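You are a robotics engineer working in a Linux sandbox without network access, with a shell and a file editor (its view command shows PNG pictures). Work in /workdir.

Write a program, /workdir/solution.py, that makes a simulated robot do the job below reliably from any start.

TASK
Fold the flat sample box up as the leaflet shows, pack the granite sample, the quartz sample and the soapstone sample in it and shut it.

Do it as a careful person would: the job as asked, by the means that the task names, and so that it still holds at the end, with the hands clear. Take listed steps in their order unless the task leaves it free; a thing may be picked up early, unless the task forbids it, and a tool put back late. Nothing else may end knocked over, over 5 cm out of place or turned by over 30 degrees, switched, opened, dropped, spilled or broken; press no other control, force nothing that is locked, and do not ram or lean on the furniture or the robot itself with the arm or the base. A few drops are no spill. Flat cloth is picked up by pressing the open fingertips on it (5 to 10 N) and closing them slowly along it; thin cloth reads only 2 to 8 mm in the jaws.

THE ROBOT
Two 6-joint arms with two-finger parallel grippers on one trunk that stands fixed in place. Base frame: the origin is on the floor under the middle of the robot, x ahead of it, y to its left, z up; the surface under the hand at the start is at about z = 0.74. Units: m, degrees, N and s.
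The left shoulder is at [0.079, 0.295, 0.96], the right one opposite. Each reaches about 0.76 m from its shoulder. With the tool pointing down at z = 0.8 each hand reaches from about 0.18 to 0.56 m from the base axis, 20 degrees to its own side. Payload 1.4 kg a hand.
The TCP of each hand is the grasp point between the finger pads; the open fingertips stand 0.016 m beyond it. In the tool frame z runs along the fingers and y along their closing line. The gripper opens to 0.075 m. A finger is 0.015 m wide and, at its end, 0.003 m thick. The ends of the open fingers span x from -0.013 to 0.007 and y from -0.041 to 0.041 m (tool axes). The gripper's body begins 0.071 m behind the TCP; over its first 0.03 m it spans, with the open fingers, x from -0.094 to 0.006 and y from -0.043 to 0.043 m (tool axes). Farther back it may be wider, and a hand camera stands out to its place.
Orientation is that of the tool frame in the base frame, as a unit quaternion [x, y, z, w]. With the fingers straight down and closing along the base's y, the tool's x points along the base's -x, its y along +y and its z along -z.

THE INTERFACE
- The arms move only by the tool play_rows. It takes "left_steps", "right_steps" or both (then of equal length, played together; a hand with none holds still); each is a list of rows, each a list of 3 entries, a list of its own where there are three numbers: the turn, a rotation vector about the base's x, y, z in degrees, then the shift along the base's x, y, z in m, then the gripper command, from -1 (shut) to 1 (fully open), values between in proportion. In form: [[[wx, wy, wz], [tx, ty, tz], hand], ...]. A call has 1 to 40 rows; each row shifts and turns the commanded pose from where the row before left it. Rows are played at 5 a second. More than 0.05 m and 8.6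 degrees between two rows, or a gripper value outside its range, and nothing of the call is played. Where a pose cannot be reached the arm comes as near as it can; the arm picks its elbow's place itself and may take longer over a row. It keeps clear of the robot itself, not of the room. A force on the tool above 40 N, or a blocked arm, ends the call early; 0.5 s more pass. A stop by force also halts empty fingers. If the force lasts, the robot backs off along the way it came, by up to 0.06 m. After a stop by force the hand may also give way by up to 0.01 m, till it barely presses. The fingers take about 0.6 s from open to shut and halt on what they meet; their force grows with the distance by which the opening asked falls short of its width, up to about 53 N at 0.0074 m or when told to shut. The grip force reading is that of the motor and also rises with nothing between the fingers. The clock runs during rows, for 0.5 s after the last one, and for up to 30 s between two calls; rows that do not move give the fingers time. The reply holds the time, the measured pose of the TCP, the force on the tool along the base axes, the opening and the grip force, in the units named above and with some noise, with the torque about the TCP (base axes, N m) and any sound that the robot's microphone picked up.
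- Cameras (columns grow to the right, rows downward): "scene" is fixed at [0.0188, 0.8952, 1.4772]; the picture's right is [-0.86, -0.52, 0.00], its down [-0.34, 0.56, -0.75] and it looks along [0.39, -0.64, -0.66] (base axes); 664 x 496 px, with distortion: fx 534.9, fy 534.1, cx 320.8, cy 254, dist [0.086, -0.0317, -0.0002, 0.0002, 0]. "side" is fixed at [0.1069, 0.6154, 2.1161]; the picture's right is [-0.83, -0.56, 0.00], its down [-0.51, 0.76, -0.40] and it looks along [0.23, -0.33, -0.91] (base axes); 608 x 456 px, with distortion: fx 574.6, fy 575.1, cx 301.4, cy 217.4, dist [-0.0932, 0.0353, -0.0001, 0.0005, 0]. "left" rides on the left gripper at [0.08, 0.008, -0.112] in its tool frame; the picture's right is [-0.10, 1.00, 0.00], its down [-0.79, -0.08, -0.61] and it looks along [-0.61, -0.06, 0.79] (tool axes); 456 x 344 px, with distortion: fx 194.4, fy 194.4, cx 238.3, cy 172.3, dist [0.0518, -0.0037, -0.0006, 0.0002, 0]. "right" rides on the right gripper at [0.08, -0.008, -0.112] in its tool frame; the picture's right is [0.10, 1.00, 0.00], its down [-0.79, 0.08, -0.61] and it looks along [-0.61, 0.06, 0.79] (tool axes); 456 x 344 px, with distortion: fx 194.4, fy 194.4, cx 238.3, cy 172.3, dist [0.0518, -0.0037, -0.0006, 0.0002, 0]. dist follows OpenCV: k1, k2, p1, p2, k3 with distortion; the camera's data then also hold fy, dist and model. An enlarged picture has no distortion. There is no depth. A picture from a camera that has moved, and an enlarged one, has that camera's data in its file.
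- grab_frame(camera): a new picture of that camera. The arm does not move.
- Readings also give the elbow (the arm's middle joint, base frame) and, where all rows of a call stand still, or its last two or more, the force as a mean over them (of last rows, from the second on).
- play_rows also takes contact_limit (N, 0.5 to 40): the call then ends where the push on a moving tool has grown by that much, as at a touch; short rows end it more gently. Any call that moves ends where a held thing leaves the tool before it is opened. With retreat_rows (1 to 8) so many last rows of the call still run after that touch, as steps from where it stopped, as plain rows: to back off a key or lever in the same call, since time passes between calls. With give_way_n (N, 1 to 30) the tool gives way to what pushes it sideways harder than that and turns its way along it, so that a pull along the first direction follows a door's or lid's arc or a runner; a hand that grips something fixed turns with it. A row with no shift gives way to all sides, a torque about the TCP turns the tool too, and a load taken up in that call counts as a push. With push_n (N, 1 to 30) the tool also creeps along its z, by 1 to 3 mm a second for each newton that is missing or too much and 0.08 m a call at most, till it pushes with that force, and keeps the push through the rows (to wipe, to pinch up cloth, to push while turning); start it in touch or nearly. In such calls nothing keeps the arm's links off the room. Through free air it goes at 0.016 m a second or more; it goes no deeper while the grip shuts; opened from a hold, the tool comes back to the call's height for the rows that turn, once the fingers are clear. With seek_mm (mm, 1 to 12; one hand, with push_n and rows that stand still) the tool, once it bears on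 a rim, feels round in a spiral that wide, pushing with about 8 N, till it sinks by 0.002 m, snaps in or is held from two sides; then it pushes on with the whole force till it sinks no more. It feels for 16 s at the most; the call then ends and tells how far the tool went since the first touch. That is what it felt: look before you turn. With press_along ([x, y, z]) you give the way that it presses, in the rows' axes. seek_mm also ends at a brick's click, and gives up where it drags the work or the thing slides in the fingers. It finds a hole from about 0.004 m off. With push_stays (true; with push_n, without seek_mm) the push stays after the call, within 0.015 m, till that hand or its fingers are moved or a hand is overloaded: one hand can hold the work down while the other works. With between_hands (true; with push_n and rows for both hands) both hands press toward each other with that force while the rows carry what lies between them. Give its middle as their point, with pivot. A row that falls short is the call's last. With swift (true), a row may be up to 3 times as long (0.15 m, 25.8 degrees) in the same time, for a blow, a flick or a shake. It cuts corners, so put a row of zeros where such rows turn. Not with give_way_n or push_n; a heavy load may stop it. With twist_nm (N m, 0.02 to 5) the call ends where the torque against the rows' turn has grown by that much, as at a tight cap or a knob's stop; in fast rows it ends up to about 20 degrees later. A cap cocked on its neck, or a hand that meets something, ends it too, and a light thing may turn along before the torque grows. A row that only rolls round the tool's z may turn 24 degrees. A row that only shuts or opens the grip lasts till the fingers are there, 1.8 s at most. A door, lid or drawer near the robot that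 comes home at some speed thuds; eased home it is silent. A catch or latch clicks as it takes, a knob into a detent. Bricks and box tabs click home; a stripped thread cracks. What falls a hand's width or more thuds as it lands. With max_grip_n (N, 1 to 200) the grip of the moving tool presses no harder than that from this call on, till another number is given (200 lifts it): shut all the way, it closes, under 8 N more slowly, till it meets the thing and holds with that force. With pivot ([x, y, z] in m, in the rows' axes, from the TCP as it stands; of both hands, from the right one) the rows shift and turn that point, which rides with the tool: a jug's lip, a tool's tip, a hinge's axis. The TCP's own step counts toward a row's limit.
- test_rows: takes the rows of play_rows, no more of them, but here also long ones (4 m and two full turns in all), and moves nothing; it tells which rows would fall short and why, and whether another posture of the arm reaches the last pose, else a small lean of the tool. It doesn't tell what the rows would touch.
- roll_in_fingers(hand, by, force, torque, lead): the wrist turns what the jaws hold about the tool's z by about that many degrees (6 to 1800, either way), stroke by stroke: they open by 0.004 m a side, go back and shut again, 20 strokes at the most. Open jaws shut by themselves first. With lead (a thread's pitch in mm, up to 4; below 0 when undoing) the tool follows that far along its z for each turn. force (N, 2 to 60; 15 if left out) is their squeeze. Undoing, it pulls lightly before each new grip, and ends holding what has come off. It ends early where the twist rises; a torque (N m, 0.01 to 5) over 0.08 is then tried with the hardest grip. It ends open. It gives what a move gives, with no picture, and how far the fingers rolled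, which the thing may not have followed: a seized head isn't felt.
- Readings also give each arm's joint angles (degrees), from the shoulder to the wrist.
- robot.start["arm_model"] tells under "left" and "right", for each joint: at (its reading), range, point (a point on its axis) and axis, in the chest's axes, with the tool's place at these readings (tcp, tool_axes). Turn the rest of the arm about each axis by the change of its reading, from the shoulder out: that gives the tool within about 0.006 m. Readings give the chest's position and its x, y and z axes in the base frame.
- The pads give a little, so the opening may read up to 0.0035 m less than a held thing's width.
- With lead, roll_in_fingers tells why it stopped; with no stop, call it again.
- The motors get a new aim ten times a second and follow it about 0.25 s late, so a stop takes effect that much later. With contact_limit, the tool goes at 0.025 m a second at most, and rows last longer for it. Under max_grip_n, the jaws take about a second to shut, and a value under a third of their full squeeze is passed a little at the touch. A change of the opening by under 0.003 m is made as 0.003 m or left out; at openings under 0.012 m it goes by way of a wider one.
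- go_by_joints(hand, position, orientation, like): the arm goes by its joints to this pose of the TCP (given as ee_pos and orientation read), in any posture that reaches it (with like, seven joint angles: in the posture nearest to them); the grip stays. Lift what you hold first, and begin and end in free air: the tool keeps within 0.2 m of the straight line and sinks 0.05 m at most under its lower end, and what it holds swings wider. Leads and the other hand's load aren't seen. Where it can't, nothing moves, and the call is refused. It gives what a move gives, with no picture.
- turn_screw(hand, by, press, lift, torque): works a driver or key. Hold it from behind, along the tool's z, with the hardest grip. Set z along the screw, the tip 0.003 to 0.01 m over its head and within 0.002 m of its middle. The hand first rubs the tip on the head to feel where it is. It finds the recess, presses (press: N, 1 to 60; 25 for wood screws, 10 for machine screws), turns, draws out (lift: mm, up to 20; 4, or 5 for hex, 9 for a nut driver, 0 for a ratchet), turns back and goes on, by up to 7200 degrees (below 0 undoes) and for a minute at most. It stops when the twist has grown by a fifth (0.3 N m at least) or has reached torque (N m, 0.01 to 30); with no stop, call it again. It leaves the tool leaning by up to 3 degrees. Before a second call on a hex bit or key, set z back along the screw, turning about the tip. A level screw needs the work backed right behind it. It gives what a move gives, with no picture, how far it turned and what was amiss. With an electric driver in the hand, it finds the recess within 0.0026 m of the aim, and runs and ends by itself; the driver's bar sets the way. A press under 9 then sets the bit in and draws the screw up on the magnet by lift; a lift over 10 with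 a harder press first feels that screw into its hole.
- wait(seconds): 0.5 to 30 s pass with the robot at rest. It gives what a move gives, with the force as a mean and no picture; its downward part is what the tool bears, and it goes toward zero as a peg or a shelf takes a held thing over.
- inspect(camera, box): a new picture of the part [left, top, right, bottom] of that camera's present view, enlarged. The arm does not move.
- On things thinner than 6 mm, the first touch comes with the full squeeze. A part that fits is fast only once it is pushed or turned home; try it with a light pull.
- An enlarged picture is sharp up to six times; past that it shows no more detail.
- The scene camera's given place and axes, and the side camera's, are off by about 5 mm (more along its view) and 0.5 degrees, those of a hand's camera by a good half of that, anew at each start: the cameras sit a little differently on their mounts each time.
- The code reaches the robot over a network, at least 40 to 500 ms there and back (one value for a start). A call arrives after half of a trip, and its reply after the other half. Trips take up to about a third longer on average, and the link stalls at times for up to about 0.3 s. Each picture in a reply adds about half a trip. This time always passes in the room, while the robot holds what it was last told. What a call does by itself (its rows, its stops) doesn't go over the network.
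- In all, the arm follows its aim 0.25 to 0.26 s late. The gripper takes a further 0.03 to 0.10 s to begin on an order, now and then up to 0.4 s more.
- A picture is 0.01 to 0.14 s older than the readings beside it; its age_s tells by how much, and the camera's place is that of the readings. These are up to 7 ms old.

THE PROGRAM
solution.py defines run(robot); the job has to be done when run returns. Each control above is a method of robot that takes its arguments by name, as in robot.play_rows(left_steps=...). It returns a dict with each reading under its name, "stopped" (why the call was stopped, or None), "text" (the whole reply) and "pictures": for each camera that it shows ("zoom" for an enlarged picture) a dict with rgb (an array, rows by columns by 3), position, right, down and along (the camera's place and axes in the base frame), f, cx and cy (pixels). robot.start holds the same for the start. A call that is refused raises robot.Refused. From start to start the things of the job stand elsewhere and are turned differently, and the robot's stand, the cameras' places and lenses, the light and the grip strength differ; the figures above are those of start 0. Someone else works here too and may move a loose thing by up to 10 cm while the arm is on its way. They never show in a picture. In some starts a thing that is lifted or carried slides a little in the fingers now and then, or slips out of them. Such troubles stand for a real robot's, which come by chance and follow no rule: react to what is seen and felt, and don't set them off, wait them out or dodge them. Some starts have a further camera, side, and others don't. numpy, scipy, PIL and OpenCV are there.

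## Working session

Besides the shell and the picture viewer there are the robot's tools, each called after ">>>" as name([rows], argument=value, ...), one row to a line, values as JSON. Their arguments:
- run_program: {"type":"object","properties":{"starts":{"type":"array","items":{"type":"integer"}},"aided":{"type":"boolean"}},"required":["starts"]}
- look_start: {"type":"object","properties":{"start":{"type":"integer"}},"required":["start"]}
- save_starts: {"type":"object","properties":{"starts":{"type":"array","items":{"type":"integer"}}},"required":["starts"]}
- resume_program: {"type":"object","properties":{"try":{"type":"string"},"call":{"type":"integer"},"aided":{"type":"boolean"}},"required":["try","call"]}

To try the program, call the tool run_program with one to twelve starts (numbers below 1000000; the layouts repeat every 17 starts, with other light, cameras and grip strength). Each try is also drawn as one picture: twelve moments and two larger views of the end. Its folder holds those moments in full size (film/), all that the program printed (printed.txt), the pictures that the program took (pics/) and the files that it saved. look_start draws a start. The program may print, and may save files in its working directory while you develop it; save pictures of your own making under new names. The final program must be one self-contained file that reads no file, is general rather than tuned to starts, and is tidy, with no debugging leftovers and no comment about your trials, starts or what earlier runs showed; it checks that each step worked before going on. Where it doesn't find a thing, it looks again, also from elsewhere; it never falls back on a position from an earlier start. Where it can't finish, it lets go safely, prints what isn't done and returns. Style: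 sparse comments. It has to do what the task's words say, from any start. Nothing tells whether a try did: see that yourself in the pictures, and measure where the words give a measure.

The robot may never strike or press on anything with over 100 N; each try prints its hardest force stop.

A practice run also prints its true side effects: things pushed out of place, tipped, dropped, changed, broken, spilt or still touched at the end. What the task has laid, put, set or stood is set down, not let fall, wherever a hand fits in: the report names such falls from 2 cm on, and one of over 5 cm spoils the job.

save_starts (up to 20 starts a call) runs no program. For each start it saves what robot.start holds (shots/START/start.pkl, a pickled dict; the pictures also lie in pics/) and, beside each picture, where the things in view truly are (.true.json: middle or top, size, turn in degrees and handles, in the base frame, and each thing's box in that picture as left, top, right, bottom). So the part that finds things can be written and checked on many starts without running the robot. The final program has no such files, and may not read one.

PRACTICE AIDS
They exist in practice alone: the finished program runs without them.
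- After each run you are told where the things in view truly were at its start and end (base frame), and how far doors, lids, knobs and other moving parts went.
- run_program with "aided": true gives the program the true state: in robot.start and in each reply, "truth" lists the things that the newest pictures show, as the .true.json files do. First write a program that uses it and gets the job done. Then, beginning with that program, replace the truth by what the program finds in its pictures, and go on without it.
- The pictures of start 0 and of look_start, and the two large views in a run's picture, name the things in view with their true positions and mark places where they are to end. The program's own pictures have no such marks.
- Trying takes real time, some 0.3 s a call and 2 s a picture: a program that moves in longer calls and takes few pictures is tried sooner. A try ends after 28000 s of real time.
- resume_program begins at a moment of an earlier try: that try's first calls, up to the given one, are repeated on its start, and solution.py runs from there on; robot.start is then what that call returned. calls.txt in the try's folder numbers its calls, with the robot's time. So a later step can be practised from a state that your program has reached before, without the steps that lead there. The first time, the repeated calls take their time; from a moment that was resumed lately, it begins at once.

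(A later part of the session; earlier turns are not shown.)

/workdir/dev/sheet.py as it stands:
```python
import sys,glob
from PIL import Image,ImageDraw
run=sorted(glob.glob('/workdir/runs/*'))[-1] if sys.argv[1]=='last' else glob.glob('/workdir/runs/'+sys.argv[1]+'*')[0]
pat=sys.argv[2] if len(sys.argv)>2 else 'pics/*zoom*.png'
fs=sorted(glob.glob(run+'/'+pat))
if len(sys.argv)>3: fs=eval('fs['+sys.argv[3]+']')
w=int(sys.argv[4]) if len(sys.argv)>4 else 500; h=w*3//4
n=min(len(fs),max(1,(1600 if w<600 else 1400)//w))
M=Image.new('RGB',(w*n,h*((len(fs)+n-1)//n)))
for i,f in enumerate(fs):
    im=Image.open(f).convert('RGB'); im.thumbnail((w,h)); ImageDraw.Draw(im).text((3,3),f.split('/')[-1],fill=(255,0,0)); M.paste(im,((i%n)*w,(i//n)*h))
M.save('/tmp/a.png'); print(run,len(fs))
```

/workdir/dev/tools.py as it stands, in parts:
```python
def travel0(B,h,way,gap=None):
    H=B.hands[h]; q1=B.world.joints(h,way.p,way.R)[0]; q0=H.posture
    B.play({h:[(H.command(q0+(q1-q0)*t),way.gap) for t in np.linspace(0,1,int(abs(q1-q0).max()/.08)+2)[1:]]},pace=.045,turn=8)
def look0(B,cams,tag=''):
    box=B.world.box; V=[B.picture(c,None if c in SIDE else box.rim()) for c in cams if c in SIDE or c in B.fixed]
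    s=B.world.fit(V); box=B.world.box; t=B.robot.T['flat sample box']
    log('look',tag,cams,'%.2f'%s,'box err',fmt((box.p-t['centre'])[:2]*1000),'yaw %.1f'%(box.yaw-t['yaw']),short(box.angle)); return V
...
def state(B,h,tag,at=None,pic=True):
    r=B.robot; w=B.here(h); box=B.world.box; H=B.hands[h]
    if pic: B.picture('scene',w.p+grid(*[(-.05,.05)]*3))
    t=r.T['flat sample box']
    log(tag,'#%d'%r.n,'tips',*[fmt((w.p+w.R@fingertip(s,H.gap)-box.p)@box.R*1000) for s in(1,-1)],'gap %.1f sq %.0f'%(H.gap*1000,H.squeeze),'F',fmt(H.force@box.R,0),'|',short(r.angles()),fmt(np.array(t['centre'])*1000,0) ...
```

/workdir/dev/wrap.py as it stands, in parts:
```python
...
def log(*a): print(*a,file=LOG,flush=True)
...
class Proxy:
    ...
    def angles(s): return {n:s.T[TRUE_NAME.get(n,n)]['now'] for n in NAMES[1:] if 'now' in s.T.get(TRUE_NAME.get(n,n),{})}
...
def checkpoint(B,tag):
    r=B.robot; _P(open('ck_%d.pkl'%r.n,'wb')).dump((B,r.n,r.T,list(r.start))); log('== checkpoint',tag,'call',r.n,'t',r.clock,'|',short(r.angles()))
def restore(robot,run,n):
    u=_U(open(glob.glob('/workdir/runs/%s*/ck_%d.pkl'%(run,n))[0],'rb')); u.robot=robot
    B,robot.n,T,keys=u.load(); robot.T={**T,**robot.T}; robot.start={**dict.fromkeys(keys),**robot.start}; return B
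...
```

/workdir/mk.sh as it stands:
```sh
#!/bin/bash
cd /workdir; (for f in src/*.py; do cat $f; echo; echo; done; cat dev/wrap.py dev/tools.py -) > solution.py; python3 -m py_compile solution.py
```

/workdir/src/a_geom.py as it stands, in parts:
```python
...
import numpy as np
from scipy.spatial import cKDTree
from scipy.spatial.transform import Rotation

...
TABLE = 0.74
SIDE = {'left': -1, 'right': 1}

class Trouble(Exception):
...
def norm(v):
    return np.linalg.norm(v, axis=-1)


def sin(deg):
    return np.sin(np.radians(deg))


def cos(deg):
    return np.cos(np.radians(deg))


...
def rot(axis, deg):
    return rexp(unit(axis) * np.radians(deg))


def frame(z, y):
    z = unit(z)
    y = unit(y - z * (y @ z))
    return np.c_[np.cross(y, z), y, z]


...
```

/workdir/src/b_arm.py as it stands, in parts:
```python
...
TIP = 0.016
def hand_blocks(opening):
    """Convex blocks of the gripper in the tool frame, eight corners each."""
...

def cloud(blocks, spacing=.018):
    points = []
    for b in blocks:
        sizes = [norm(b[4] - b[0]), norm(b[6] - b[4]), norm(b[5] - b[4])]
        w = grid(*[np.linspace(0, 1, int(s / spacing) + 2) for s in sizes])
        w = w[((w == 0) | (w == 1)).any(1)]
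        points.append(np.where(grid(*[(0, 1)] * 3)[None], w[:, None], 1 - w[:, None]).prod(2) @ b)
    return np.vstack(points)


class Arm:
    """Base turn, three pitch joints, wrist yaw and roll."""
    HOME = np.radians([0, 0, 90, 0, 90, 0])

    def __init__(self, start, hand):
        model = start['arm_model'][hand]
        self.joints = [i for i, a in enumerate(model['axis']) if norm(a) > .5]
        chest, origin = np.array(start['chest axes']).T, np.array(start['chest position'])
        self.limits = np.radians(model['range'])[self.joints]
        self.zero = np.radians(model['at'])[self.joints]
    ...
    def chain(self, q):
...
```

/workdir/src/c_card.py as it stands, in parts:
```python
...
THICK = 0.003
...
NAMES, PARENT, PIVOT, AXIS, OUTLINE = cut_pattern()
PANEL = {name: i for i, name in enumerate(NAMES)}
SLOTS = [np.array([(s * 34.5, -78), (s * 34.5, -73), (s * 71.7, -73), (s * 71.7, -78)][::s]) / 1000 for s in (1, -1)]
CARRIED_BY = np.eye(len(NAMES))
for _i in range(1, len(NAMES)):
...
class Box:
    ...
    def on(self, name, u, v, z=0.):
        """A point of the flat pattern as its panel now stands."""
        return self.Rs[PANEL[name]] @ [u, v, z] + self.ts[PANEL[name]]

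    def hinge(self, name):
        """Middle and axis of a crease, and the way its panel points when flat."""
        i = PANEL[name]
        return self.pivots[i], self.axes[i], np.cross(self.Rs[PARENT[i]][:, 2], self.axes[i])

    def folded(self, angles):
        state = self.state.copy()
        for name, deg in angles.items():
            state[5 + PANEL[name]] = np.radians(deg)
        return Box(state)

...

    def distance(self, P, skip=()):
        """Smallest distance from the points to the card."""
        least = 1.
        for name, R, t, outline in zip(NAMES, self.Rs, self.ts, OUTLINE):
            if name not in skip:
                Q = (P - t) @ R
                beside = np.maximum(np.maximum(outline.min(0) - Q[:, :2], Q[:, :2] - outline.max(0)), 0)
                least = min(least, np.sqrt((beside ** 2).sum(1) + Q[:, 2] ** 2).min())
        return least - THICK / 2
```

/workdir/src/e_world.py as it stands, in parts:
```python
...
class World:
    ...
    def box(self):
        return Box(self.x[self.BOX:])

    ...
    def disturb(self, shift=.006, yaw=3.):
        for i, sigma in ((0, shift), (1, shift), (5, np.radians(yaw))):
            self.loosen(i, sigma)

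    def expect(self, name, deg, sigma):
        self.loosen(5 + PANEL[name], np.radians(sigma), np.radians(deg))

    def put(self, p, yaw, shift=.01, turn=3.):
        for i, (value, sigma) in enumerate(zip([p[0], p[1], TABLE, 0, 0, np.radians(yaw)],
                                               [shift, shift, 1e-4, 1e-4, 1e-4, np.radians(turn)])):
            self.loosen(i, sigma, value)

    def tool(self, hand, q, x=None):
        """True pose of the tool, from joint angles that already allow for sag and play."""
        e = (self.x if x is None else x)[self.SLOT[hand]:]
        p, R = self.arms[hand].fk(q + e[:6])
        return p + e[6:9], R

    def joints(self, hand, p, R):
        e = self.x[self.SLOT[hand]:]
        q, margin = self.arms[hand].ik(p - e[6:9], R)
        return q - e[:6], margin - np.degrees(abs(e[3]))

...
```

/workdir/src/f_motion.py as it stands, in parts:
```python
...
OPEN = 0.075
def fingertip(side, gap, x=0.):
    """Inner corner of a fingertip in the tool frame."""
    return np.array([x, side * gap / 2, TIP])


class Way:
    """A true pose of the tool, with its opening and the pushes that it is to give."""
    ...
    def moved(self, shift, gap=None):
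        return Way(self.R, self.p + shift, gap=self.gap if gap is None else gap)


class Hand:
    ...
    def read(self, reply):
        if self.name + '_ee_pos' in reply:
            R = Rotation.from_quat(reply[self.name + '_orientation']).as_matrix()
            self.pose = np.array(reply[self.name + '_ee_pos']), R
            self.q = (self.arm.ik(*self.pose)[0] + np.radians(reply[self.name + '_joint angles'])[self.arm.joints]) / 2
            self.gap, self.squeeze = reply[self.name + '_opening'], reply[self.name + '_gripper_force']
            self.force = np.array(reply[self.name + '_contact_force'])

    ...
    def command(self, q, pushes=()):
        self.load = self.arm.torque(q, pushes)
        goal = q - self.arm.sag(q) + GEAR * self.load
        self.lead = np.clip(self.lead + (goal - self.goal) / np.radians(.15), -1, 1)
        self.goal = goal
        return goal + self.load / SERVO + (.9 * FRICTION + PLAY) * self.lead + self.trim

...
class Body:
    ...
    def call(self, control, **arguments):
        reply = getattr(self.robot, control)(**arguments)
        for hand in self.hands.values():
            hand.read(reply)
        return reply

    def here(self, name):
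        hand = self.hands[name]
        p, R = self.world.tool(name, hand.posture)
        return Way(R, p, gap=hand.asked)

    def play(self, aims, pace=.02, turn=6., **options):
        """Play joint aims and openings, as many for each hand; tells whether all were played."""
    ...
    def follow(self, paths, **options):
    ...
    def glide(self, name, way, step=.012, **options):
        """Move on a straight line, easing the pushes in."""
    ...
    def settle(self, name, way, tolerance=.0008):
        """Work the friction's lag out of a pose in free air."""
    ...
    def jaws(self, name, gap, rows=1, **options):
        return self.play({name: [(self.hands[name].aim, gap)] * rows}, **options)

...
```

```bash
cd /workdir; cat $(ls -d runs/* | tail -1)/log.txt
```

```text
0.068 14.7
4 (0.0679, 13.1) #25 tips [-140.1 -0.0 7.1] [-72.2 0.2 6.5] gap 67.9 sq 13 F [-0 -2 21] | left=5 [427 205 741] -82.0 0
8 (0.0677, 15.6) #27 tips [-140.2 0.1 8.7] [-72.6 0.4 6.5] gap 67.7 sq 16 F [0 -1 20] | left=7 [427 205 741] -82.0 0
12 (0.0673, 14.2) #29 tips [-139.7 0.1 12.0] [-72.6 0.5 6.7] gap 67.3 sq 14 F [-1 -3 20] | left=11 [427 205 741] -82.0 0
16 (0.067, 15.4) #31 tips [-138.8 0.2 14.6] [-72.3 0.6 7.0] gap 67.0 sq 15 F [-2 -1 23] | left=14 [427 205 741] -82.0 0
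20 (0.0666, 13.7) #33 tips [-138.3 0.2 17.7] [-72.6 0.6 7.0] gap 66.6 sq 14 F [-2 -3 22] | left=19 [427 205 741] -82.0 0
24 (0.066, 13.6) #35 tips [-136.9 0.1 20.4] [-72.3 0.4 7.0] gap 66.0 sq 14 F [-1 -2 23] | left=22 [427 205 741] -82.0 0
28 (0.0289, 0.0) #37 tips [-110.4 1.8 14.4] [-82.4 2.1 7.4] gap 28.9 sq 0 F [2 1 18] | left=6 [427 209 741] -83.0 0
```

```bash
cd /workdir; cat > /tmp/curl.py <<'EOF'
DEPTH={'left':.0428,'right':.0428,'left wing':.034,'right wing':.034,'flap':.034}
def curl(B,h,name,along=0,skew=0,k=None,target=163,stages=((24,19),(46,21)),hold=1):
    W=B.world; H=B.hands[h]; robot=B.robot; L=DEPTH[name]; a=OPEN-.004-L
    def crease():
        piv,ax,out=W.box.hinge(name); return piv+ax*along,ax,out
    piv,ax,out=crease()
    def way(tau,gap,up=0,N=0,T=0*Z,ask=None,seat=0):
        R=rot(ax,tau)@rot(out,skew)@frame(-Z,k*out); x=.007*np.sign(-R[2,0])*min(1,abs(skew)/3)
        inner,outer=fingertip(-k,gap,x),fingertip(k,gap,x)
        return Way(R,piv-out*a+Z*(.0015+up),at=inner+[0,-k*.003*np.clip(tau/5,0,1),0],gap=gap if ask is None else ask,pushes=[(inner,-Z*N-T),(outer,T-Z*seat)])
    def edge(th):
        e=np.array([a+L*cos(th)+.0015*sin(th),L*sin(th)-.0015*cos(th)-.0015]); return np.degrees(np.arctan2(e[1],e[0])),norm(e)
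    lift=lambda th,T=6: rot(ax,th)@Z*T
    if k is None:
        m={}
        for k in(1,-1): m[k]=min(W.joints(h,w.p,w.R)[1] for w in(way(t,.06) for t in(0,25,46)))
        k=max(m,key=m.get); log(name,'margins',m)
    B.glide(h,B.here(h).moved(Z*max(0,.86-B.here(h).p[2])),pace=.04)
    travel0(B,h,way(-2.3,OPEN,.08)); W.disturb(); look0(B,[h]); piv,ax,out=crease()
    B.glide(h,way(-2.3,OPEN,.015)); look0(B,[h]); piv,ax,out=crease()
    B.settle(h,way(-2.3,OPEN,.004))
    B.follow({h:[way(-2.3,OPEN,0,3,seat=3),way(-2.3,OPEN,0,16,seat=8)]},pace=.01)
    rest=0; top=0
    for goal,squeeze in stages:
        for attempt in range(3):
            g0=edge(rest)[0]+2.3
            B.jaws(h,0,max_grip_n=squeeze+(0,-3,2)[attempt]); seen=[(H.gap,H.squeeze)]; th=rest
            while th<goal:
                ths=th+np.arange(1,7); ways=[way(edge(t)[0]-g0,edge(t)[1]*cos(g0),0,21,lift(t,6*min(1,(t-rest)/4)),0) for t in ths]
                B.follow({h:ways},pace=.01); seen.append((H.gap,H.squeeze))
                if H.gap<seen[0][0]-(edge(rest)[1]-edge(ths[-1])[1])-.007: break
                th=ths[-1]
            top=max(top,th)
            B.jaws(h,OPEN,max_grip_n=200)
            B.follow({h:[way(t,OPEN,0,12) for t in np.linspace(edge(th)[0]-g0,-2.3,4)[1:]]+[way(-2.3,OPEN,0,16,seat=6)]})
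            state(B,h,'%s stage %d got %d %s'%(name,goal,th,' '.join('%.1f/%.0f'%(g*1000,s) for g,s in seen)))
            rest=robot.angles()[name]
            if top>=goal-7: break
    checkpoint(B,'pried '+name)
    g0=edge(rest)[0]+2.3; ways=[]
    for t in np.arange(rest,100,3):
        tau=min(edge(t)[0]-g0,46); gap=edge(t)[1]*cos(edge(t)[0]-tau)
        ways.append(way(tau,gap,0,22,lift(t,6*min(1,(t-rest)/20)),gap-.002))
    B.follow({h:ways[:12]},pace=.01); state(B,h,'mid'); B.follow({h:ways[12:]},pace=.01); state(B,h,'up')
    last=(a*sin(180-target))/sin(46+180-target)
    B.follow({h:[way(46,g,0,22,lift(100)) for g in np.arange(gap,last,-.003).tolist()+[last]]},pace=.01); state(B,h,'shut %.1f'%(last*1000))
    B.call('wait',seconds=hold)
    B.follow({h:[way(46,g,0,18,lift(100,3)) for g in(.02,.03,.04,.05)]+[way(t,.06,0,n) for t,n in ((35,12),(25,6),(12,2),(5,0))]})
    B.glide(h,B.here(h).moved(Z*.06)); state(B,h,'end')
    W.disturb(); W.expect(name,85,8); look0(B,[h,'scene']); checkpoint(B,name)
EOF
(cat /tmp/curl.py; cat <<'EOF'
def run(robot):
    robot=Proxy(robot); B=restore(robot,'020',9)
    curl(B,'left','left'); curl(B,'left','right'); curl(B,'left','left wing',skew=15)
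EOF
) | ./mk.sh
```

```text
(no output)
```

>>> resume_program(try="020_start5", call=9, aided=true)

```text
start 5: the program crashed; ended at 192 s after 96 calls; force stops 0; side effects: none; picture: runs/025_start5/film.png
truly, at the start (base frame, m): flat sample box middle [0.427, 0.203, 0.741], turned -82.0 degrees; granite sample middle [0.448, -0.008, 0.764], turned -106.0 degrees; flat sample box inside top [0.429, 0.203, 0.743], turned -82.0 degrees; quartz sample middle [0.424, -0.082, 0.764], turned -111.0 degrees; soapstone sample middle [0.4, -0.157, 0.764], turned -107.0 degrees; stone sample board middle [0.424, -0.082, 0.747], turned -108.0 degrees; flat sample box wall top middle [0.3, 0.186, 0.741], turned to -0.0 degrees (shut 90.0, open 0.0); flat sample box inner wall middle [0.276, 0.182, 0.741], turned to 0.0 degrees (shut 90.0, open 0.0); flat sample box front wall middle [0.325, 0.189, 0.741], turned to -0.0 degrees (shut 90.0, open 0.0); flat sample box right front ear middle [0.339, 0.072, 0.741], turned to -0.0 degrees (shut 90.0, open 0.0); flat sample box right side middle [0.443, 0.086, 0.741], turned to 0.0 degrees (shut 90.0, open 0.0); flat sample box left front ear middle [0.307, 0.306, 0.741], turned to -0.0 degrees (shut 90.0, open 0.0); flat sample box left side middle [0.411, 0.32, 0.741], turned to 0.0 degrees (shut 90.0, open 0.0); flat sample box back wall middle [0.53, 0.217, 0.741], turned to -0.0 degrees (shut 90.0, open 0.0); flat sample box right back ear middle [0.545, 0.1, 0.741], turned to 0.0 degrees (shut 90.0, open 0.0); flat sample box left back ear middle [0.513, 0.334, 0.741], turned to 0.0 degrees (shut 90.0, open 0.0)
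truly, at the end (base frame, m): flat sample box middle [0.444, 0.217, 0.742], turned -92.0 degrees; granite sample middle [0.447, -0.012, 0.764], turned -106.0 degrees; flat sample box inside top [0.445, 0.217, 0.743], turned -92.0 degrees; quartz sample middle [0.423, -0.086, 0.764], turned -111.0 degrees; soapstone sample middle [0.4, -0.16, 0.764], turned -107.0 degrees; flat sample box back wall middle [0.547, 0.213, 0.742], turned to -0.0 degrees (shut 90.0, open 0.0); flat sample box right back ear middle [0.542, 0.095, 0.745], turned to 0.0 degrees (shut 90.0, open 0.0); flat sample box lid middle [0.645, 0.209, 0.741], turned to 0.0 degrees (shut 90.0, open 0.0); flat sample box right lid wing middle [0.643, 0.1, 0.742], turned to 0.5 degrees (shut 90.0, open 0.0); flat sample box right side middle [0.439, 0.099, 0.745], turned to 8.9 degrees (shut 90.0, open 0.0); flat sample box left back ear middle [0.551, 0.33, 0.747], turned to 0.0 degrees (shut 90.0, open 0.0); flat sample box left lid wing middle [0.652, 0.317, 0.742], turned to 0.0 degrees (shut 90.0, open 0.0); flat sample box left side middle [0.448, 0.334, 0.747], turned to 13.8 degrees (shut 90.0, open 0.0); flat sample box lid flap middle [0.738, 0.205, 0.741], turned to 0.0 degrees (shut 90.0, open 0.0); flat sample box front wall middle [0.34, 0.221, 0.742], turned to 0.7 degrees (shut 90.0, open 0.0); flat sample box right front ear middle [0.334, 0.103, 0.745], turned to 0.1 degrees (shut 90.0, open 0.0)
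truly, parts that move: flat sample box wall top turns from 90 (shut) to 0 (open) degrees: -0 at the start, -0 to -0 on the way, -0 at the end; flat sample box inner wall turns from 90 (shut) to 0 (open) degrees: 0 at the start, 0 to 0 on the way, -0 at the end; flat sample box front wall turns from 90 (shut) to 0 (open) degrees: -0 at the start, -0 to 0.9 on the way, 0.7 at the end; flat sample box right front ear turns from 90 (shut) to 0 (open) degrees: -0 at the start, -0 to 0.1 on the way, 0.1 at the end; flat sample box right side turns from 90 (shut) to 0 (open) degrees: 0 at the start, 0 to 32 on the way, 8.9 at the end; flat sample box left front ear turns from 90 (shut) to 0 (open) degrees: -0 at the start, -0 to -0 on the way, 0 at the end; flat sample box left side turns from 90 (shut) to 0 (open) degrees: 0 at the start, 0 to 37.1 on the way, 13.8 at the end; flat sample box back wall turns from 90 (shut) to 0 (open) degrees: -0 at the start, -0 to 1.2 on the way, -0 at the end
Traceback (most recent call last):
  File "solution.py", line 860, in run
    curl(B,'left','left'); curl(B,'left','right'); curl(B,'left','left wing',skew=15)
                                                   ~~~~^^^^^^^^^^^^^^^^^^^^^^^^^^^^^^
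  File "solution.py", line 827, in curl
    B.glide(h,way(-2.3,OPEN,.015)); look0(B,[h]); piv,ax,out=crease()
    ~~~~~~~^^^^^^^^^^^^^^^^^^^^^^^
  File "solution.py", line 706, in glide
    return self.follow({name: ways}, **options)
           ~~~~~~~~~~~^^^^^^^^^^^^^^^^^^^^^^^^^
  File "solution.py", line 694, in follow
    raise Trouble('the %s hand cannot reach its work' % name)
<run_path>.Trouble: the left hand cannot reach its work
```

```bash
cd /workdir; cat $(ls -d runs/* | tail -1)/log.txt
```

```text
left margins {1: np.float64(16.125176778622986), -1: np.float64(-53.18875972271972)}
look  ['left'] 0.77 box err [0.7 2.4] yaw -0.6 
look  ['left'] 0.96 box err [0.6 2.4] yaw -0.6 
left stage 24 got 18 69.7/16 69.4/16 69.0/15 68.4/16 60.3/9 #27 tips [-152.2 6.7 5.0] [-77.6 6.6 7.0] gap 74.6 sq 0 F [-3 1 24] | left=6 [427 205 741] -82.0 0
left stage 46 got 12 59.5/21 59.0/18 47.7/6 #33 tips [-164.2 8.1 8.9] [-90.2 7.9 7.1] gap 74.0 sq 0 F [-5 -1 27] | left=8 [428 205 741] -83.0 0
left stage 46 got 49 45.4/16 45.1/16 44.9/15 40.3/15 40.0/15 39.9/14 39.8/16 39.6/15 #44 tips [-168.4 8.1 10.7] [-94.7 7.7 6.9] gap 73.8 sq 0 F [-5 -3 27] | left=14 [428 204 742] -83.0 0
== checkpoint pried left call 44 t 80.8 | left=14
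mid #46 tips [-153.2 7.4 32.8] [-95.4 7.7 7.4] gap 63.2 sq 0 F [-4 -2 23] | left=14 [428 204 741] -83.0 0
up #48 tips [-121.9 6.5 42.4] [-94.1 6.3 8.9] gap 43.6 sq 0 F [-9 -2 20] | left=14 [428 204 741] -83.0 0
shut 9.3 #50 tips [-98.8 6.5 15.4] [-93.4 6.5 9.1] gap 8.3 sq 0 F [-7 2 21] | left=14 [427 204 741] -83.0 0
end #54 tips [-131.0 3.7 70.8] [-71.2 3.5 65.1] gap 60.1 sq 0 F [-1 0 -2] | left=14 [428 195 742] -82.0 0
look  ['left', 'scene'] 0.51 box err [-1.0 2.7] yaw -0.7 left=31
== checkpoint left call 56 t 99.4 | left=14
right margins {1: np.float64(-35.119730417025806), -1: np.float64(21.13402364317657)}
look  ['left'] 0.48 box err [0.0 -0.4] yaw -0.1 left=31
look  ['left'] 0.87 box err [0.1 -1.0] yaw -0.2 left=31
right stage 24 got 18 66.6/16 66.2/15 65.7/16 65.3/16 43.2/0 #74 tips [76.6 7.3 9.7] [151.5 7.4 8.4] gap 74.9 sq 0 F [2 -0 25] | left=14 right=8 [429 194 741] -83.0 0
right stage 46 got 7 64.2/17 50.2/10 #79 tips [89.7 9.9 10.0] [163.8 11.0 13.2] gap 74.2 sq 0 F [1 -0 25] | left=14 right=4 [430 197 741] -83.0 0
right stage 46 got 46 47.8/15 47.5/15 47.2/17 40.3/10 40.0/15 40.0/15 40.0/15 39.9/14 #90 tips [98.0 8.0 12.4] [172.2 8.3 21.0] gap 74.7 sq 0 F [-3 -1 26] | left=14 right=11 [430 197 742] -83.0 0
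== checkpoint pried right call 90 t 166.0 | left=14 right=11
mid #92 tips [104.6 9.4 10.4] [162.0 7.8 37.3] gap 63.4 sq 0 F [4 2 18] | back=1 left=14 right=4 [430 197 748] -83.0 4
up #94 tips [91.2 8.2 11.0] [120.4 5.4 45.4] gap 45.2 sq 0 F [7 0 19] | back=1 left=14 right=4 [442 209 748] -90.0 4
shut 9.3 #96 tips [89.8 8.4 11.3] [95.1 7.9 17.2] gap 7.9 sq 0 F [6 0 22] | left=14 right=6 [442 209 742] -90.0 0
end #100 tips [70.6 2.6 63.2] [130.5 2.5 68.4] gap 60.1 sq 0 F [-0 1 -1] | left=14 right=9 [444 217 742] -92.0 0
look  ['left', 'scene'] 0.64 box err [-0.4 -0.9] yaw -0.5 left=30 right=9
== checkpoint right call 102 t 185.1 | left=14 right=9
left wing margins {1: np.float64(-176.69879312348957), -1: np.float64(-99.29277338426095)}
   #104 play_rows   {'left hand out of reach, approached as far as the arm can': 'row 20 (row 20: joint 4, 6 at its end (1 is at the shoulder); short by 0.004 m and 3.0 degrees)'}
look  ['left'] 0.68 box err [0.1 -0.2] yaw -0.5 left=30 right=9
```

```bash
cd /workdir; python3 - <<'EOF'
s=open('/tmp/curl.py').read()
s=s.replace("ask=None,seat=0):","ask=None,seat=0,P=0):").replace("(outer,T-Z*seat)]","(outer,T-Z*seat-out*P)]")
s=s.replace("stages=((24,19),(46,21))","stages=((36,13),)")
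s=s.replace("0,21,lift(t,6*min(1,(t-rest)/4)),0) for t in ths]","0,25,lift(t,6*min(1,(t-rest)/4)),0,P=8*min(1,(t-rest)/6)) for t in ths]")
s=s.replace("ways.append(way(tau,gap,0,22,lift(t,6*min(1,(t-rest)/20)),gap-.002))","ways.append(way(tau,gap,0,25,lift(t,6*min(1,(t-rest)/20)),gap-.002,P=8*min(1,(t-rest)/15)))")
s=s.replace("way(46,g,0,22,lift(100))","way(46,g,0,25,lift(100),P=7)").replace("way(46,g,0,18,lift(100,3))","way(46,g,0,18,lift(100,3),P=2)")
s=s.replace("            B.jaws(h,OPEN,max_grip_n=200)\n","            state(B,h,'top'); B.follow({h:[way(edge(th)[0]-g0,OPEN,0,18)]},max_grip_n=200)\n")
open('/tmp/curl.py','w').write(s)
EOF
(cat /tmp/curl.py; cat <<'EOF'
def run(robot):
    robot=Proxy(robot); B=restore(robot,'020',9)
    curl(B,'left','left'); curl(B,'left','right')
EOF
) | ./mk.sh
```

```text
(no output)
```

>>> resume_program(try="020_start5", call=9, aided=true)

```text
start 5: the program ran to its end; ended at 122 s after 66 calls; force stops 0; side effects: none; picture: runs/026_start5/film.png
truly, at the start (base frame, m): flat sample box middle [0.427, 0.203, 0.741], turned -82.0 degrees; granite sample middle [0.448, -0.008, 0.764], turned -106.0 degrees; flat sample box inside top [0.429, 0.203, 0.743], turned -82.0 degrees; quartz sample middle [0.424, -0.082, 0.764], turned -111.0 degrees; soapstone sample middle [0.4, -0.157, 0.764], turned -107.0 degrees; stone sample board middle [0.424, -0.082, 0.747], turned -108.0 degrees; flat sample box wall top middle [0.3, 0.186, 0.741], turned to -0.0 degrees (shut 90.0, open 0.0); flat sample box inner wall middle [0.276, 0.182, 0.741], turned to 0.0 degrees (shut 90.0, open 0.0); flat sample box front wall middle [0.325, 0.189, 0.741], turned to -0.0 degrees (shut 90.0, open 0.0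); flat sample box right front ear middle [0.339, 0.072, 0.741], turned to -0.0 degrees (shut 90.0, open 0.0); flat sample box right side middle [0.443, 0.086, 0.741], turned to 0.0 degrees (shut 90.0, open 0.0); flat sample box left front ear middle [0.307, 0.306, 0.741], turned to -0.0 degrees (shut 90.0, open 0.0); flat sample box left side middle [0.411, 0.32, 0.741], turned to 0.0 degrees (shut 90.0, open 0.0); flat sample box back wall middle [0.53, 0.217, 0.741], turned to -0.0 degrees (shut 90.0, open 0.0); flat sample box right back ear middle [0.545, 0.1, 0.741], turned to 0.0 degrees (shut 90.0, open 0.0); flat sample box left back ear middle [0.513, 0.334, 0.741], turned to 0.0 degrees (shut 90.0, open 0.0)
truly, at the end (base frame, m): flat sample box middle [0.429, 0.227, 0.741], turned -85.0 degrees; granite sample middle [0.448, -0.008, 0.764], turned -106.0 degrees; flat sample box inside top [0.431, 0.227, 0.743], turned -85.0 degrees; quartz sample middle [0.424, -0.082, 0.764], turned -111.0 degrees; soapstone sample middle [0.4, -0.157, 0.764], turned -107.0 degrees; flat sample box right side middle [0.439, 0.115, 0.756], turned to 43.0 degrees (shut 90.0, open 0.0); flat sample box right back ear middle [0.541, 0.124, 0.756], turned to 0.0 degrees (shut 90.0, open 0.0); flat sample box right front ear middle [0.334, 0.106, 0.756], turned to 0.1 degrees (shut 90.0, open 0.0); flat sample box front wall middle [0.326, 0.218, 0.742], turned to 0.1 degrees (shut 90.0, open 0.0); flat sample box back wall middle [0.532, 0.236, 0.741], turned to 0.0 degrees (shut 90.0, open 0.0); flat sample box wall top middle [0.301, 0.215, 0.742], turned to -0.0 degrees (shut 90.0, open 0.0); flat sample box inner wall middle [0.277, 0.213, 0.742], turned to -0.0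 degrees (shut 90.0, open 0.0); stone sample board middle [0.424, -0.082, 0.747], turned -108.0 degrees; flat sample box right lid wing middle [0.642, 0.137, 0.742], turned to 0.0 degrees (shut 90.0, open 0.0); flat sample box left side middle [0.42, 0.326, 0.763], turned to 81.4 degrees (shut 90.0, open 0.0); flat sample box lid middle [0.63, 0.245, 0.741], turned to -0.0 degrees (shut 90.0, open 0.0)
truly, parts that move: flat sample box wall top turns from 90 (shut) to 0 (open) degrees: -0 at the start, -0 to -0 on the way, -0 at the end; flat sample box inner wall turns from 90 (shut) to 0 (open) degrees: 0 at the start, 0 to 0 on the way, -0 at the end; flat sample box front wall turns from 90 (shut) to 0 (open) degrees: -0 at the start, -0 to 0.1 on the way, 0.1 at the end; flat sample box right front ear turns from 90 (shut) to 0 (open) degrees: -0 at the start, -0 to 0.1 on the way, 0.1 at the end; flat sample box right side turns from 90 (shut) to 0 (open) degrees: 0 at the start, 0 to 82.4 on the way, 43 at the end; flat sample box left front ear turns from 90 (shut) to 0 (open) degrees: -0 at the start, -24.2 to -0 on the way, -8.3 at the end; flat sample box left side turns from 90 (shut) to 0 (open) degrees: 0 at the start, 0 to 147.3 on the way, 81.4 at the end; flat sample box back wall turns from 90 (shut) to 0 (open) degrees: -0 at the start, -0 to 0.1 on the way, 0 at the end
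```

```bash
cd /workdir; cat $(ls -d runs/* | tail -1)/log.txt
```

```text
left margins {1: np.float64(16.125176778622986), -1: np.float64(-53.18875972271972)}
look  ['left'] 0.77 box err [1.0 2.4] yaw -0.6 
look  ['left'] 0.91 box err [0.8 2.5] yaw -0.6 
top #27 tips [-132.2 3.4 30.0] [-70.6 3.7 8.3] gap 65.3 sq 12 F [-7 -4 27] | left=36 [427 204 741] -82.0 0
left stage 36 got 36 69.3/8 68.9/14 68.5/12 68.1/10 67.2/14 66.4/9 65.3/12 #30 tips [-144.8 4.2 4.0] [-70.1 4.0 6.7] gap 74.7 sq 0 F [-1 -3 27] | left=14 [427 204 741] -82.0 0
== checkpoint pried left call 30 t 46.9 | left=14
mid #32 tips [-133.4 3.3 28.2] [-73.8 3.9 8.2] gap 62.9 sq 7 F [-9 -3 27] | left=42 [427 206 741] -83.0 0
up #34 tips [-100.1 1.8 42.2] [-70.8 1.8 9.9] gap 43.6 sq 0 F [-5 -1 24] | left=101 [427 206 741] -83.0 0
shut 9.3 #36 tips [-80.8 2.0 21.0] [-72.5 1.9 12.1] gap 12.2 sq 12 F [-8 -2 27] | left=145 lfe=-17 lbe=-17 [427 206 741] -83.0 0
end #40 tips [-129.2 -0.4 70.7] [-68.9 -0.4 66.1] gap 60.5 sq 0 F [-0 0 -2] | left=82 lfe=-8 lbe=-8 [427 206 742] -83.0 0
look  ['left', 'scene'] 0.73 box err [-0.8 1.3] yaw -0.0 left=78
== checkpoint left call 42 t 66.4 | left=82 lfe=-8 lbe=-8
right margins {1: np.float64(-37.66944548913381), -1: np.float64(21.399675368569884)}
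look  ['left'] 0.75 box err [-0.6 -0.6] yaw 0.2 left=78
look  ['left'] 0.75 box err [-0.6 -1.6] yaw 0.2 left=78
top #60 tips [68.7 -1.4 10.3] [133.5 -1.7 34.2] gap 69.0 sq 12 F [7 -1 26] | left=82 lfe=-8 lbe=-8 right=37 [427 206 741] -83.0 0
right stage 36 got 36 73.6/10 73.3/9 72.9/15 72.3/12 71.4/16 70.3/10 69.0/12 #63 tips [68.9 -0.9 9.1] [143.5 -0.2 7.5] gap 74.7 sq 0 F [-5 -4 26] | left=82 lfe=-8 lbe=-8 right=14 [427 206 741] -83.0 0
== checkpoint pried right call 63 t 102.0 | left=82 lfe=-8 lbe=-8 right=14
mid #65 tips [72.7 -1.1 10.4] [132.2 -1.1 31.2] gap 63.1 sq 4 F [8 1 26] | left=82 lfe=-8 lbe=-8 right=51 [427 204 741] -82.0 0
up #67 tips [77.1 -0.5 12.9] [106.3 -1.7 47.1] gap 45.0 sq 13 F [8 1 27] | left=82 lfe=-8 lbe=-8 right=82 [427 208 741] -83.0 0
   #68 play_rows STOP stopped in row 4 (left hand): the held thing left the tool; the commanded pose is now the measured one {'stopped in row 4 (left hand)': 'the held thing left the tool; the commanded pose is now the measured one'}
shut 9.3 #69 tips [82.0 -7.3 13.7] [103.7 -7.2 40.9] gap 34.8 sq 0 F [0 1 0] | left=81 lfe=-8 lbe=-8 right=43 [428 224 741] -85.0 0
end #73 tips [63.1 -1.7 53.3] [123.6 -2.0 53.4] gap 60.5 sq 0 F [0 -0 -1] | left=81 lfe=-8 lbe=-8 right=43 [429 227 741] -85.0 0
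look  ['left', 'scene'] 0.68 box err [-0.3 -0.1] yaw -0.1 left=78 right=42
== checkpoint right call 75 t 120.8 | left=81 lfe=-8 lbe=-8 right=43
```

```bash
cd /workdir; python3 - <<'EOF'
s=open('src/c_card.py').read()
a=s.index('    def distance(self, P, skip=()):')
s=s[:a]+'''    def distance(self, P, skip=()):
        """Distances from the points to the card."""
        keep = [i for i, name in enumerate(NAMES) if name not in skip]
        Q = (P - self.ts[keep, None]) @ self.Rs[keep]
        beside = np.maximum(np.maximum(LOW[keep, None] - Q, Q - HIGH[keep, None]), 0)
        return np.sqrt((beside ** 2).sum(2).min(0)) - THICK / 2
'''
s=s.replace("CARRIED_BY = np.eye","LOW, HIGH = (np.array([np.r_[end(o, 0), 0] for o in OUTLINE]) for end in (np.min, np.max))\nCARRIED_BY = np.eye")
open('src/c_card.py','w').write(s)
s=open('src/b_arm.py').read()
s=s.replace("def cloud(blocks, spacing=.018):","def cloud(blocks, spacing=.03):")
s=s.replace('''class Arm:
''','''SHUT_CLOUD = cloud(hand_blocks(0))
CLOUD_SPREAD = (cloud(hand_blocks(.05)) - SHUT_CLOUD) / .05


class Arm:
''')
s+='''
    def link_balls(self, q):
        p, R, P, A = self.chain(q)
        W, base = p + R @ self.wrist, np.r_[P[0, :2], .9]
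        links = ((base, P[1], .06, 2), (P[1], P[2], .05, 6), (P[2], P[3], .045, 6), (P[3], P[4], .04, 3),
                 (W, W + A[4] * .07, .038, 3))
        return (np.vstack([np.linspace(a, b, n) for a, b, _, n in links]),
                np.concatenate([np.full(n, r) for _, _, r, n in links]))
'''
open('src/b_arm.py','w').write(s)
s=open('src/a_geom.py').read()
s=s.replace("from scipy.spatial import cKDTree\n","from scipy.spatial.distance import cdist\n")
open('src/a_geom.py','w').write(s)
EOF
cat > src/g_plan.py <<'EOF'
# ---------------------------------------------------------------- clearance and travel

class Planner(Body):
    """Keeps the arms off the table, the card, the other things and each other."""

    def solid(self, name, q, gap):
        p, R = self.world.tool(name, q)
        centres, radii = self.hands[name].arm.link_balls(q)
        points = (SHUT_CLOUD + CLOUD_SPREAD * gap) @ R.T + p
        return np.vstack([points, centres]), np.r_[np.zeros(len(points)), radii]

    def standing(self, name):
        return self.solid(name, self.hands[name].posture, self.hands[name].gap)

    def clearance(self, solid, box, other=None, working=False, skip=()):
        """Least distance to anything; the fingers of a working hand may touch the card and the table."""
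        P, r = solid
        n = len(SHUT_CLOUD)
        body = np.r_[SHUT_CLOUD[:, 2] < -.05 if working else np.ones(n, bool), np.ones(len(P) - n, bool)]
        card = box.distance(P[body], skip) - r[body]
        moving = np.r_[:n, n + 8:len(P)]
        mount = norm(np.maximum(P[moving][:, ::2] - [.14, .93], 0)) - r[moving]
        least = min(card.min(), (P[body, 2] - r[body]).min() - TABLE, mount.min(), (self.room.distance(P) - r).min(),
                    (cdist(P[:n], P[n:n + 6]) - r[n:n + 6]).min())
        if other is not None:
            least = min(least, (cdist(P, other[0]) - r[:, None] - other[1]).min() - .025)
        return least

    def rate(self, name, ways, boxes, other=None, skip=(), enough=-9.):
        """How comfortably a hand can take these poses: 1 is ample, below 0 it cannot."""
        joints = [self.world.joints(name, way.p, way.R) for way in ways]
        worth = min(1., min(margin for _, margin in joints) / 12)
        for (q, _), way, box in zip(joints, ways, itertools.cycle(boxes)):
            if worth > enough:
                worth = min(worth, self.clearance(self.solid(name, q, way.gap), box, other, True, skip) / .015)
        return worth

    def travel(self, name, way):
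        """Go through free air, by way of higher poses where the direct way is not clear."""
        hand, box, other = self.hands[name], self.world.box, self.standing(OTHER[name])
        gap = max(hand.gap, hand.asked if way.gap is None else way.gap)
        ends = [hand.posture, self.world.joints(name, way.p, way.R)[0]]

        def free(q):
            return self.clearance(self.solid(name, q, gap), box, other)

        def between(stops):
            return [a + (b - a) * t for a, b in zip(stops, stops[1:])
                    for t in np.linspace(0, 1, int(abs(b - a).max() / .08) + 2)[1:]]

        def raised(q, by):
            return q - np.radians(by) * np.array([0, 1, .3, -1.3 if q[3] + np.radians(by) < 1.2 else 0, 0, 0])

        routes = [ends] + [[ends[0], raised(ends[0], a), raised(ends[1], b), ends[1]]
                           for a, b in ((6, 6), (12, 12), (4, 20), (20, 4), (20, 20), (30, 30), (42, 42))]
        for base in (ends[0][0], ends[1][0], (ends[0][0] + ends[1][0]) / 2):
            for roll in (ends[0][5], ends[1][5]):
                high = np.r_[base, np.radians([-10, 85, 55, 90]), roll]
                routes.append([ends[0], raised(ends[0], 15), high, raised(ends[1], 15), ends[1]])
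        floor = [free(q) - .003 for q in ends]
        best = None
        for route in routes:
            qs = between(route)
            spare = min(free(q) - min(.025, *[f + .04 * abs(q - e).max() for f, e in zip(floor, ends)]) for q in qs)
            if best is None or spare > best[0]:
                best = spare, qs
            if spare > 0:
                break
        if best[0] < -.02:
            raise Trouble('the %s hand finds no free way' % name)
        if not self.play({name: [(hand.command(q), way.gap) for q in best[1]]}, pace=.04, turn=8):
            raise Trouble('the %s hand was stopped on its way' % name)
EOF
sed -i "s/^SIDE = {'left': -1, 'right': 1}/SIDE = {'left': -1, 'right': 1}\nOTHER = {'left': 'right', 'right': 'left'}/" src/a_geom.py
cat >> dev/tools.py <<'EOF'
class Room0:
    def __init__(s,T):
        b=T['stone sample board']; s.c=np.array(b['centre']); s.R=rot(Z,b['yaw'])
    def distance(s,P):
        return norm(np.maximum(abs((P-s.c)@s.R)-[.12,.0625,.028],0))
def sync(B,names=None):
    for n,a in B.robot.angles().items():
        if names is None or n in names: B.world.expect(n,a,1.5)
def best(B,options,boxes,other=None,skip=()):
    top=(-9,None)
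    for cost,h,ways,tag in options:
        w=B.rate(h,ways,boxes,other,skip,top[0]+cost)-cost
        if w>top[0]: top=(w,h,ways,tag)
    log('best %.2f'%top[0],top[1],top[3]); return top[1:]
def pinch_way(box,name,uv,d,k,gap,press=0,back=0):
    R=box.Rs[PANEL[name]]; R=frame(R@np.r_[d,0],k*R[:,2])
    return Way(R,box.on(name,*uv)-R[:,2]*back,gap=gap,pushes=[(TIP*Z,-Z*press)])
def rise(B,h,d=.06):
    w=B.here(h); B.glide(h,w.moved(Z*d),step=.02)
EOF
python3 - <<'EOF'
exec(open('/workdir/dev/env2.py').read())
print(len(SHUT_CLOUD))
EOF
./mk.sh <<'EOF'
def run(robot):
    robot=Proxy(robot); B=restore(robot,'026',75); B.__class__=Planner; W=B.world; h='left'; B.room=Room0(robot.T); sync(B)
    name='right'; s=1
    def ways(box,sk,k,angles,gap,press=0): return [pinch_way(box.folded({name:a}),name,(s*.134,0),(-s*cos(sk),sin(sk)),k,gap,press) for a in angles]
    box=W.box; A=(60,100,148)
    _,_,(sk,k)=best(B,[(abs(sk)/100,h,ways(box,sk,k,A,.003),(sk,k)) for sk in(0,15,-15,30,-30) for k in(1,-1)],[box.folded({name:a}) for a in A])
    w=ways(box,sk,k,[60],.045)[0]; B.travel(h,w.moved(-w.R[:,2]*.04)); W.disturb(); look0(B,[h]); box=W.box
    w=ways(box,sk,k,[55],.045)[0]; B.settle(h,w); state(B,h,'at')
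    B.jaws(h,0,max_grip_n=35); state(B,h,'pinched')
    B.follow({h:ways(box,sk,k,range(60,149,4),0,2)},pace=.012); state(B,h,'over'); B.call('wait',seconds=8)
    B.follow({h:ways(box,sk,k,range(140,84,-6),0,1)}); state(B,h,'back'); sync(B)
    w0=ways(box,sk,k,[86],0)[0]; goal=np.array([.40,.27,.74]); P=[]
    for t in np.linspace(0,1,25)[1:]:
        Q=rot(Z,(-12-box.yaw)*t); c=box.p+(goal-box.p)*t+np.array([-.03,-.02,0])*sin(180*t)
        P.append(Way(Q@w0.R,c+Q@(w0.p-box.p),gap=0))
    log('drag margin',min(W.joints(h,w.p,w.R)[1] for w in P))
    B.follow({h:P}); state(B,h,'dragged'); B.jaws(h,.03,max_grip_n=200); rise(B,h); W.put(goal,-12); look0(B,[h,'scene']); state(B,h,'done'); checkpoint(B,'S')
EOF
```

```text
340
```

>>> resume_program(try="026_start5", call=75, aided=true)

```text
start 5: the program ran to its end; ended at 160 s after 21 calls; force stops 0; side effects: none; picture: runs/027_start5/film.png
truly, at the start (base frame, m): flat sample box middle [0.427, 0.203, 0.741], turned -82.0 degrees; granite sample middle [0.448, -0.008, 0.764], turned -106.0 degrees; flat sample box inside top [0.429, 0.203, 0.743], turned -82.0 degrees; quartz sample middle [0.424, -0.082, 0.764], turned -111.0 degrees; soapstone sample middle [0.4, -0.157, 0.764], turned -107.0 degrees; stone sample board middle [0.424, -0.082, 0.747], turned -108.0 degrees; flat sample box wall top middle [0.3, 0.186, 0.741], turned to -0.0 degrees (shut 90.0, open 0.0); flat sample box inner wall middle [0.276, 0.182, 0.741], turned to 0.0 degrees (shut 90.0, open 0.0); flat sample box front wall middle [0.325, 0.189, 0.741], turned to -0.0 degrees (shut 90.0, open 0.0); flat sample box right front ear middle [0.339, 0.072, 0.741], turned to -0.0 degrees (shut 90.0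, open 0.0); flat sample box right side middle [0.443, 0.086, 0.741], turned to 0.0 degrees (shut 90.0, open 0.0); flat sample box left front ear middle [0.307, 0.306, 0.741], turned to -0.0 degrees (shut 90.0, open 0.0); flat sample box left side middle [0.411, 0.32, 0.741], turned to 0.0 degrees (shut 90.0, open 0.0); flat sample box back wall middle [0.53, 0.217, 0.741], turned to -0.0 degrees (shut 90.0, open 0.0); flat sample box right back ear middle [0.545, 0.1, 0.741], turned to 0.0 degrees (shut 90.0, open 0.0); flat sample box left back ear middle [0.513, 0.334, 0.741], turned to 0.0 degrees (shut 90.0, open 0.0)
truly, at the end (base frame, m): flat sample box middle [0.405, 0.267, 0.742], turned -11.0 degrees; granite sample middle [0.448, -0.008, 0.764], turned -106.0 degrees; flat sample box inside top [0.405, 0.269, 0.743], turned -11.0 degrees; quartz sample middle [0.424, -0.082, 0.764], turned -111.0 degrees; soapstone sample middle [0.4, -0.157, 0.764], turned -107.0 degrees; flat sample box right side middle [0.501, 0.248, 0.763], turned to 85.1 degrees (shut 90.0, open 0.0); flat sample box right back ear middle [0.525, 0.348, 0.763], turned to -8.8 degrees (shut 90.0, open 0.0); flat sample box right front ear middle [0.485, 0.144, 0.763], turned to -8.5 degrees (shut 90.0, open 0.0); flat sample box back wall middle [0.425, 0.369, 0.742], turned to -0.0 degrees (shut 90.0, open 0.0); flat sample box front wall middle [0.385, 0.166, 0.742], turned to 0.1 degrees (shut 90.0, open 0.0); flat sample box wall top middle [0.38, 0.142, 0.742], turned to -0.0 degrees (shut 90.0, open 0.0); flat sample box inner wall middle [0.375, 0.118, 0.742], turned to -0.0 degrees (shut 90.0, open 0.0); flat sample box left side middle [0.307, 0.287, 0.763], turned to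 81.2 degrees (shut 90.0, open 0.0); flat sample box right lid wing middle [0.551, 0.446, 0.742], turned to 0.0 degrees (shut 90.0, open 0.0); flat sample box left back ear middle [0.323, 0.388, 0.762], turned to -8.5 degrees (shut 90.0, open 0.0); flat sample box lid middle [0.444, 0.465, 0.742], turned to 0.0 degrees (shut 90.0, open 0.0)
truly, parts that move: flat sample box wall top turns from 90 (shut) to 0 (open) degrees: -0 at the start, -0 to -0 on the way, -0 at the end; flat sample box inner wall turns from 90 (shut) to 0 (open) degrees: 0 at the start, 0 to 0 on the way, -0 at the end; flat sample box front wall turns from 90 (shut) to 0 (open) degrees: -0 at the start, -0 to 0.3 on the way, 0.1 at the end; flat sample box right front ear turns from 90 (shut) to 0 (open) degrees: -0 at the start, -21 to 0.1 on the way, -8.5 at the end; flat sample box right side turns from 90 (shut) to 0 (open) degrees: 0 at the start, 0 to 145.2 on the way, 85.1 at the end; flat sample box left front ear turns from 90 (shut) to 0 (open) degrees: -0 at the start, -24.2 to -0 on the way, -8.3 at the end; flat sample box left side turns from 90 (shut) to 0 (open) degrees: 0 at the start, 0 to 147.3 on the way, 81.2 at the end; flat sample box back wall turns from 90 (shut) to 0 (open) degrees: -0 at the start, -0 to 1.6 on the way, -0 at the end
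```

```bash
cd /workdir; cat $(ls -d runs/* | tail -1)/log.txt; python3 dev/sheet.py last 'pics/*zoom*.png' '-6:' 400
```

```text
best 0.71 left (15, 1)
look  ['left'] 0.56 box err [-0.1 -3.4] yaw 0.1 left=81 lfe=-8 lbe=-9 right=43
at #82 tips [86.7 4.9 30.5] [123.5 5.4 4.2] gap 45.2 sq 0 F [-0 -0 -0] | left=81 lfe=-8 lbe=-8 right=43 [429 227 741] -85.0 0
pinched #84 tips [102.5 4.2 18.7] [104.4 4.2 17.3] gap 2.3 sq 33 F [4 3 2] | left=81 lfe=-8 lbe=-8 right=53 [428 229 741] -85.0 0
over #86 tips [70.6 6.9 15.6] [72.3 6.8 18.3] gap 3.2 sq 33 F [0 -2 5] | left=81 lfe=-8 lbe=-8 right=143 rfe=-11 rbe=-12 [429 232 742] -83.0 0
back #89 tips [91.6 5.3 23.4] [93.8 5.3 23.2] gap 2.3 sq 32 F [-4 -4 3] | left=81 lfe=-8 lbe=-8 right=85 rfe=-8 rbe=-9 [428 229 741] -84.0 0
drag margin 22.403167567357833
dragged #91 tips [-25.9 72.8 23.7] [-25.2 75.0 23.5] gap 2.3 sq 32 F [-0 -3 1] | back=2 left=81 lfe=-8 lbe=-8 right=85 rfe=-8 rbe=-9 [405 267 744] -11.0 2
look  ['left', 'scene'] 0.71 box err [0.2 -0.7] yaw -0.4 left=81 lfe=-8 lbe=-8 lw=-1 right=84 rfe=-8 rbe=-9
done #96 tips [81.5 9.8 80.8] [111.6 9.7 77.2] gap 30.3 sq 0 F [-1 -0 -2] | left=81 lfe=-8 lbe=-8 right=85 rfe=-8 rbe=-9 [405 267 742] -11.0 0
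== checkpoint S call 96 t 158.9 | left=81 lfe=-8 lbe=-8 right=85 rfe=-8 rbe=-9
/workdir/runs/027_start5 6
```

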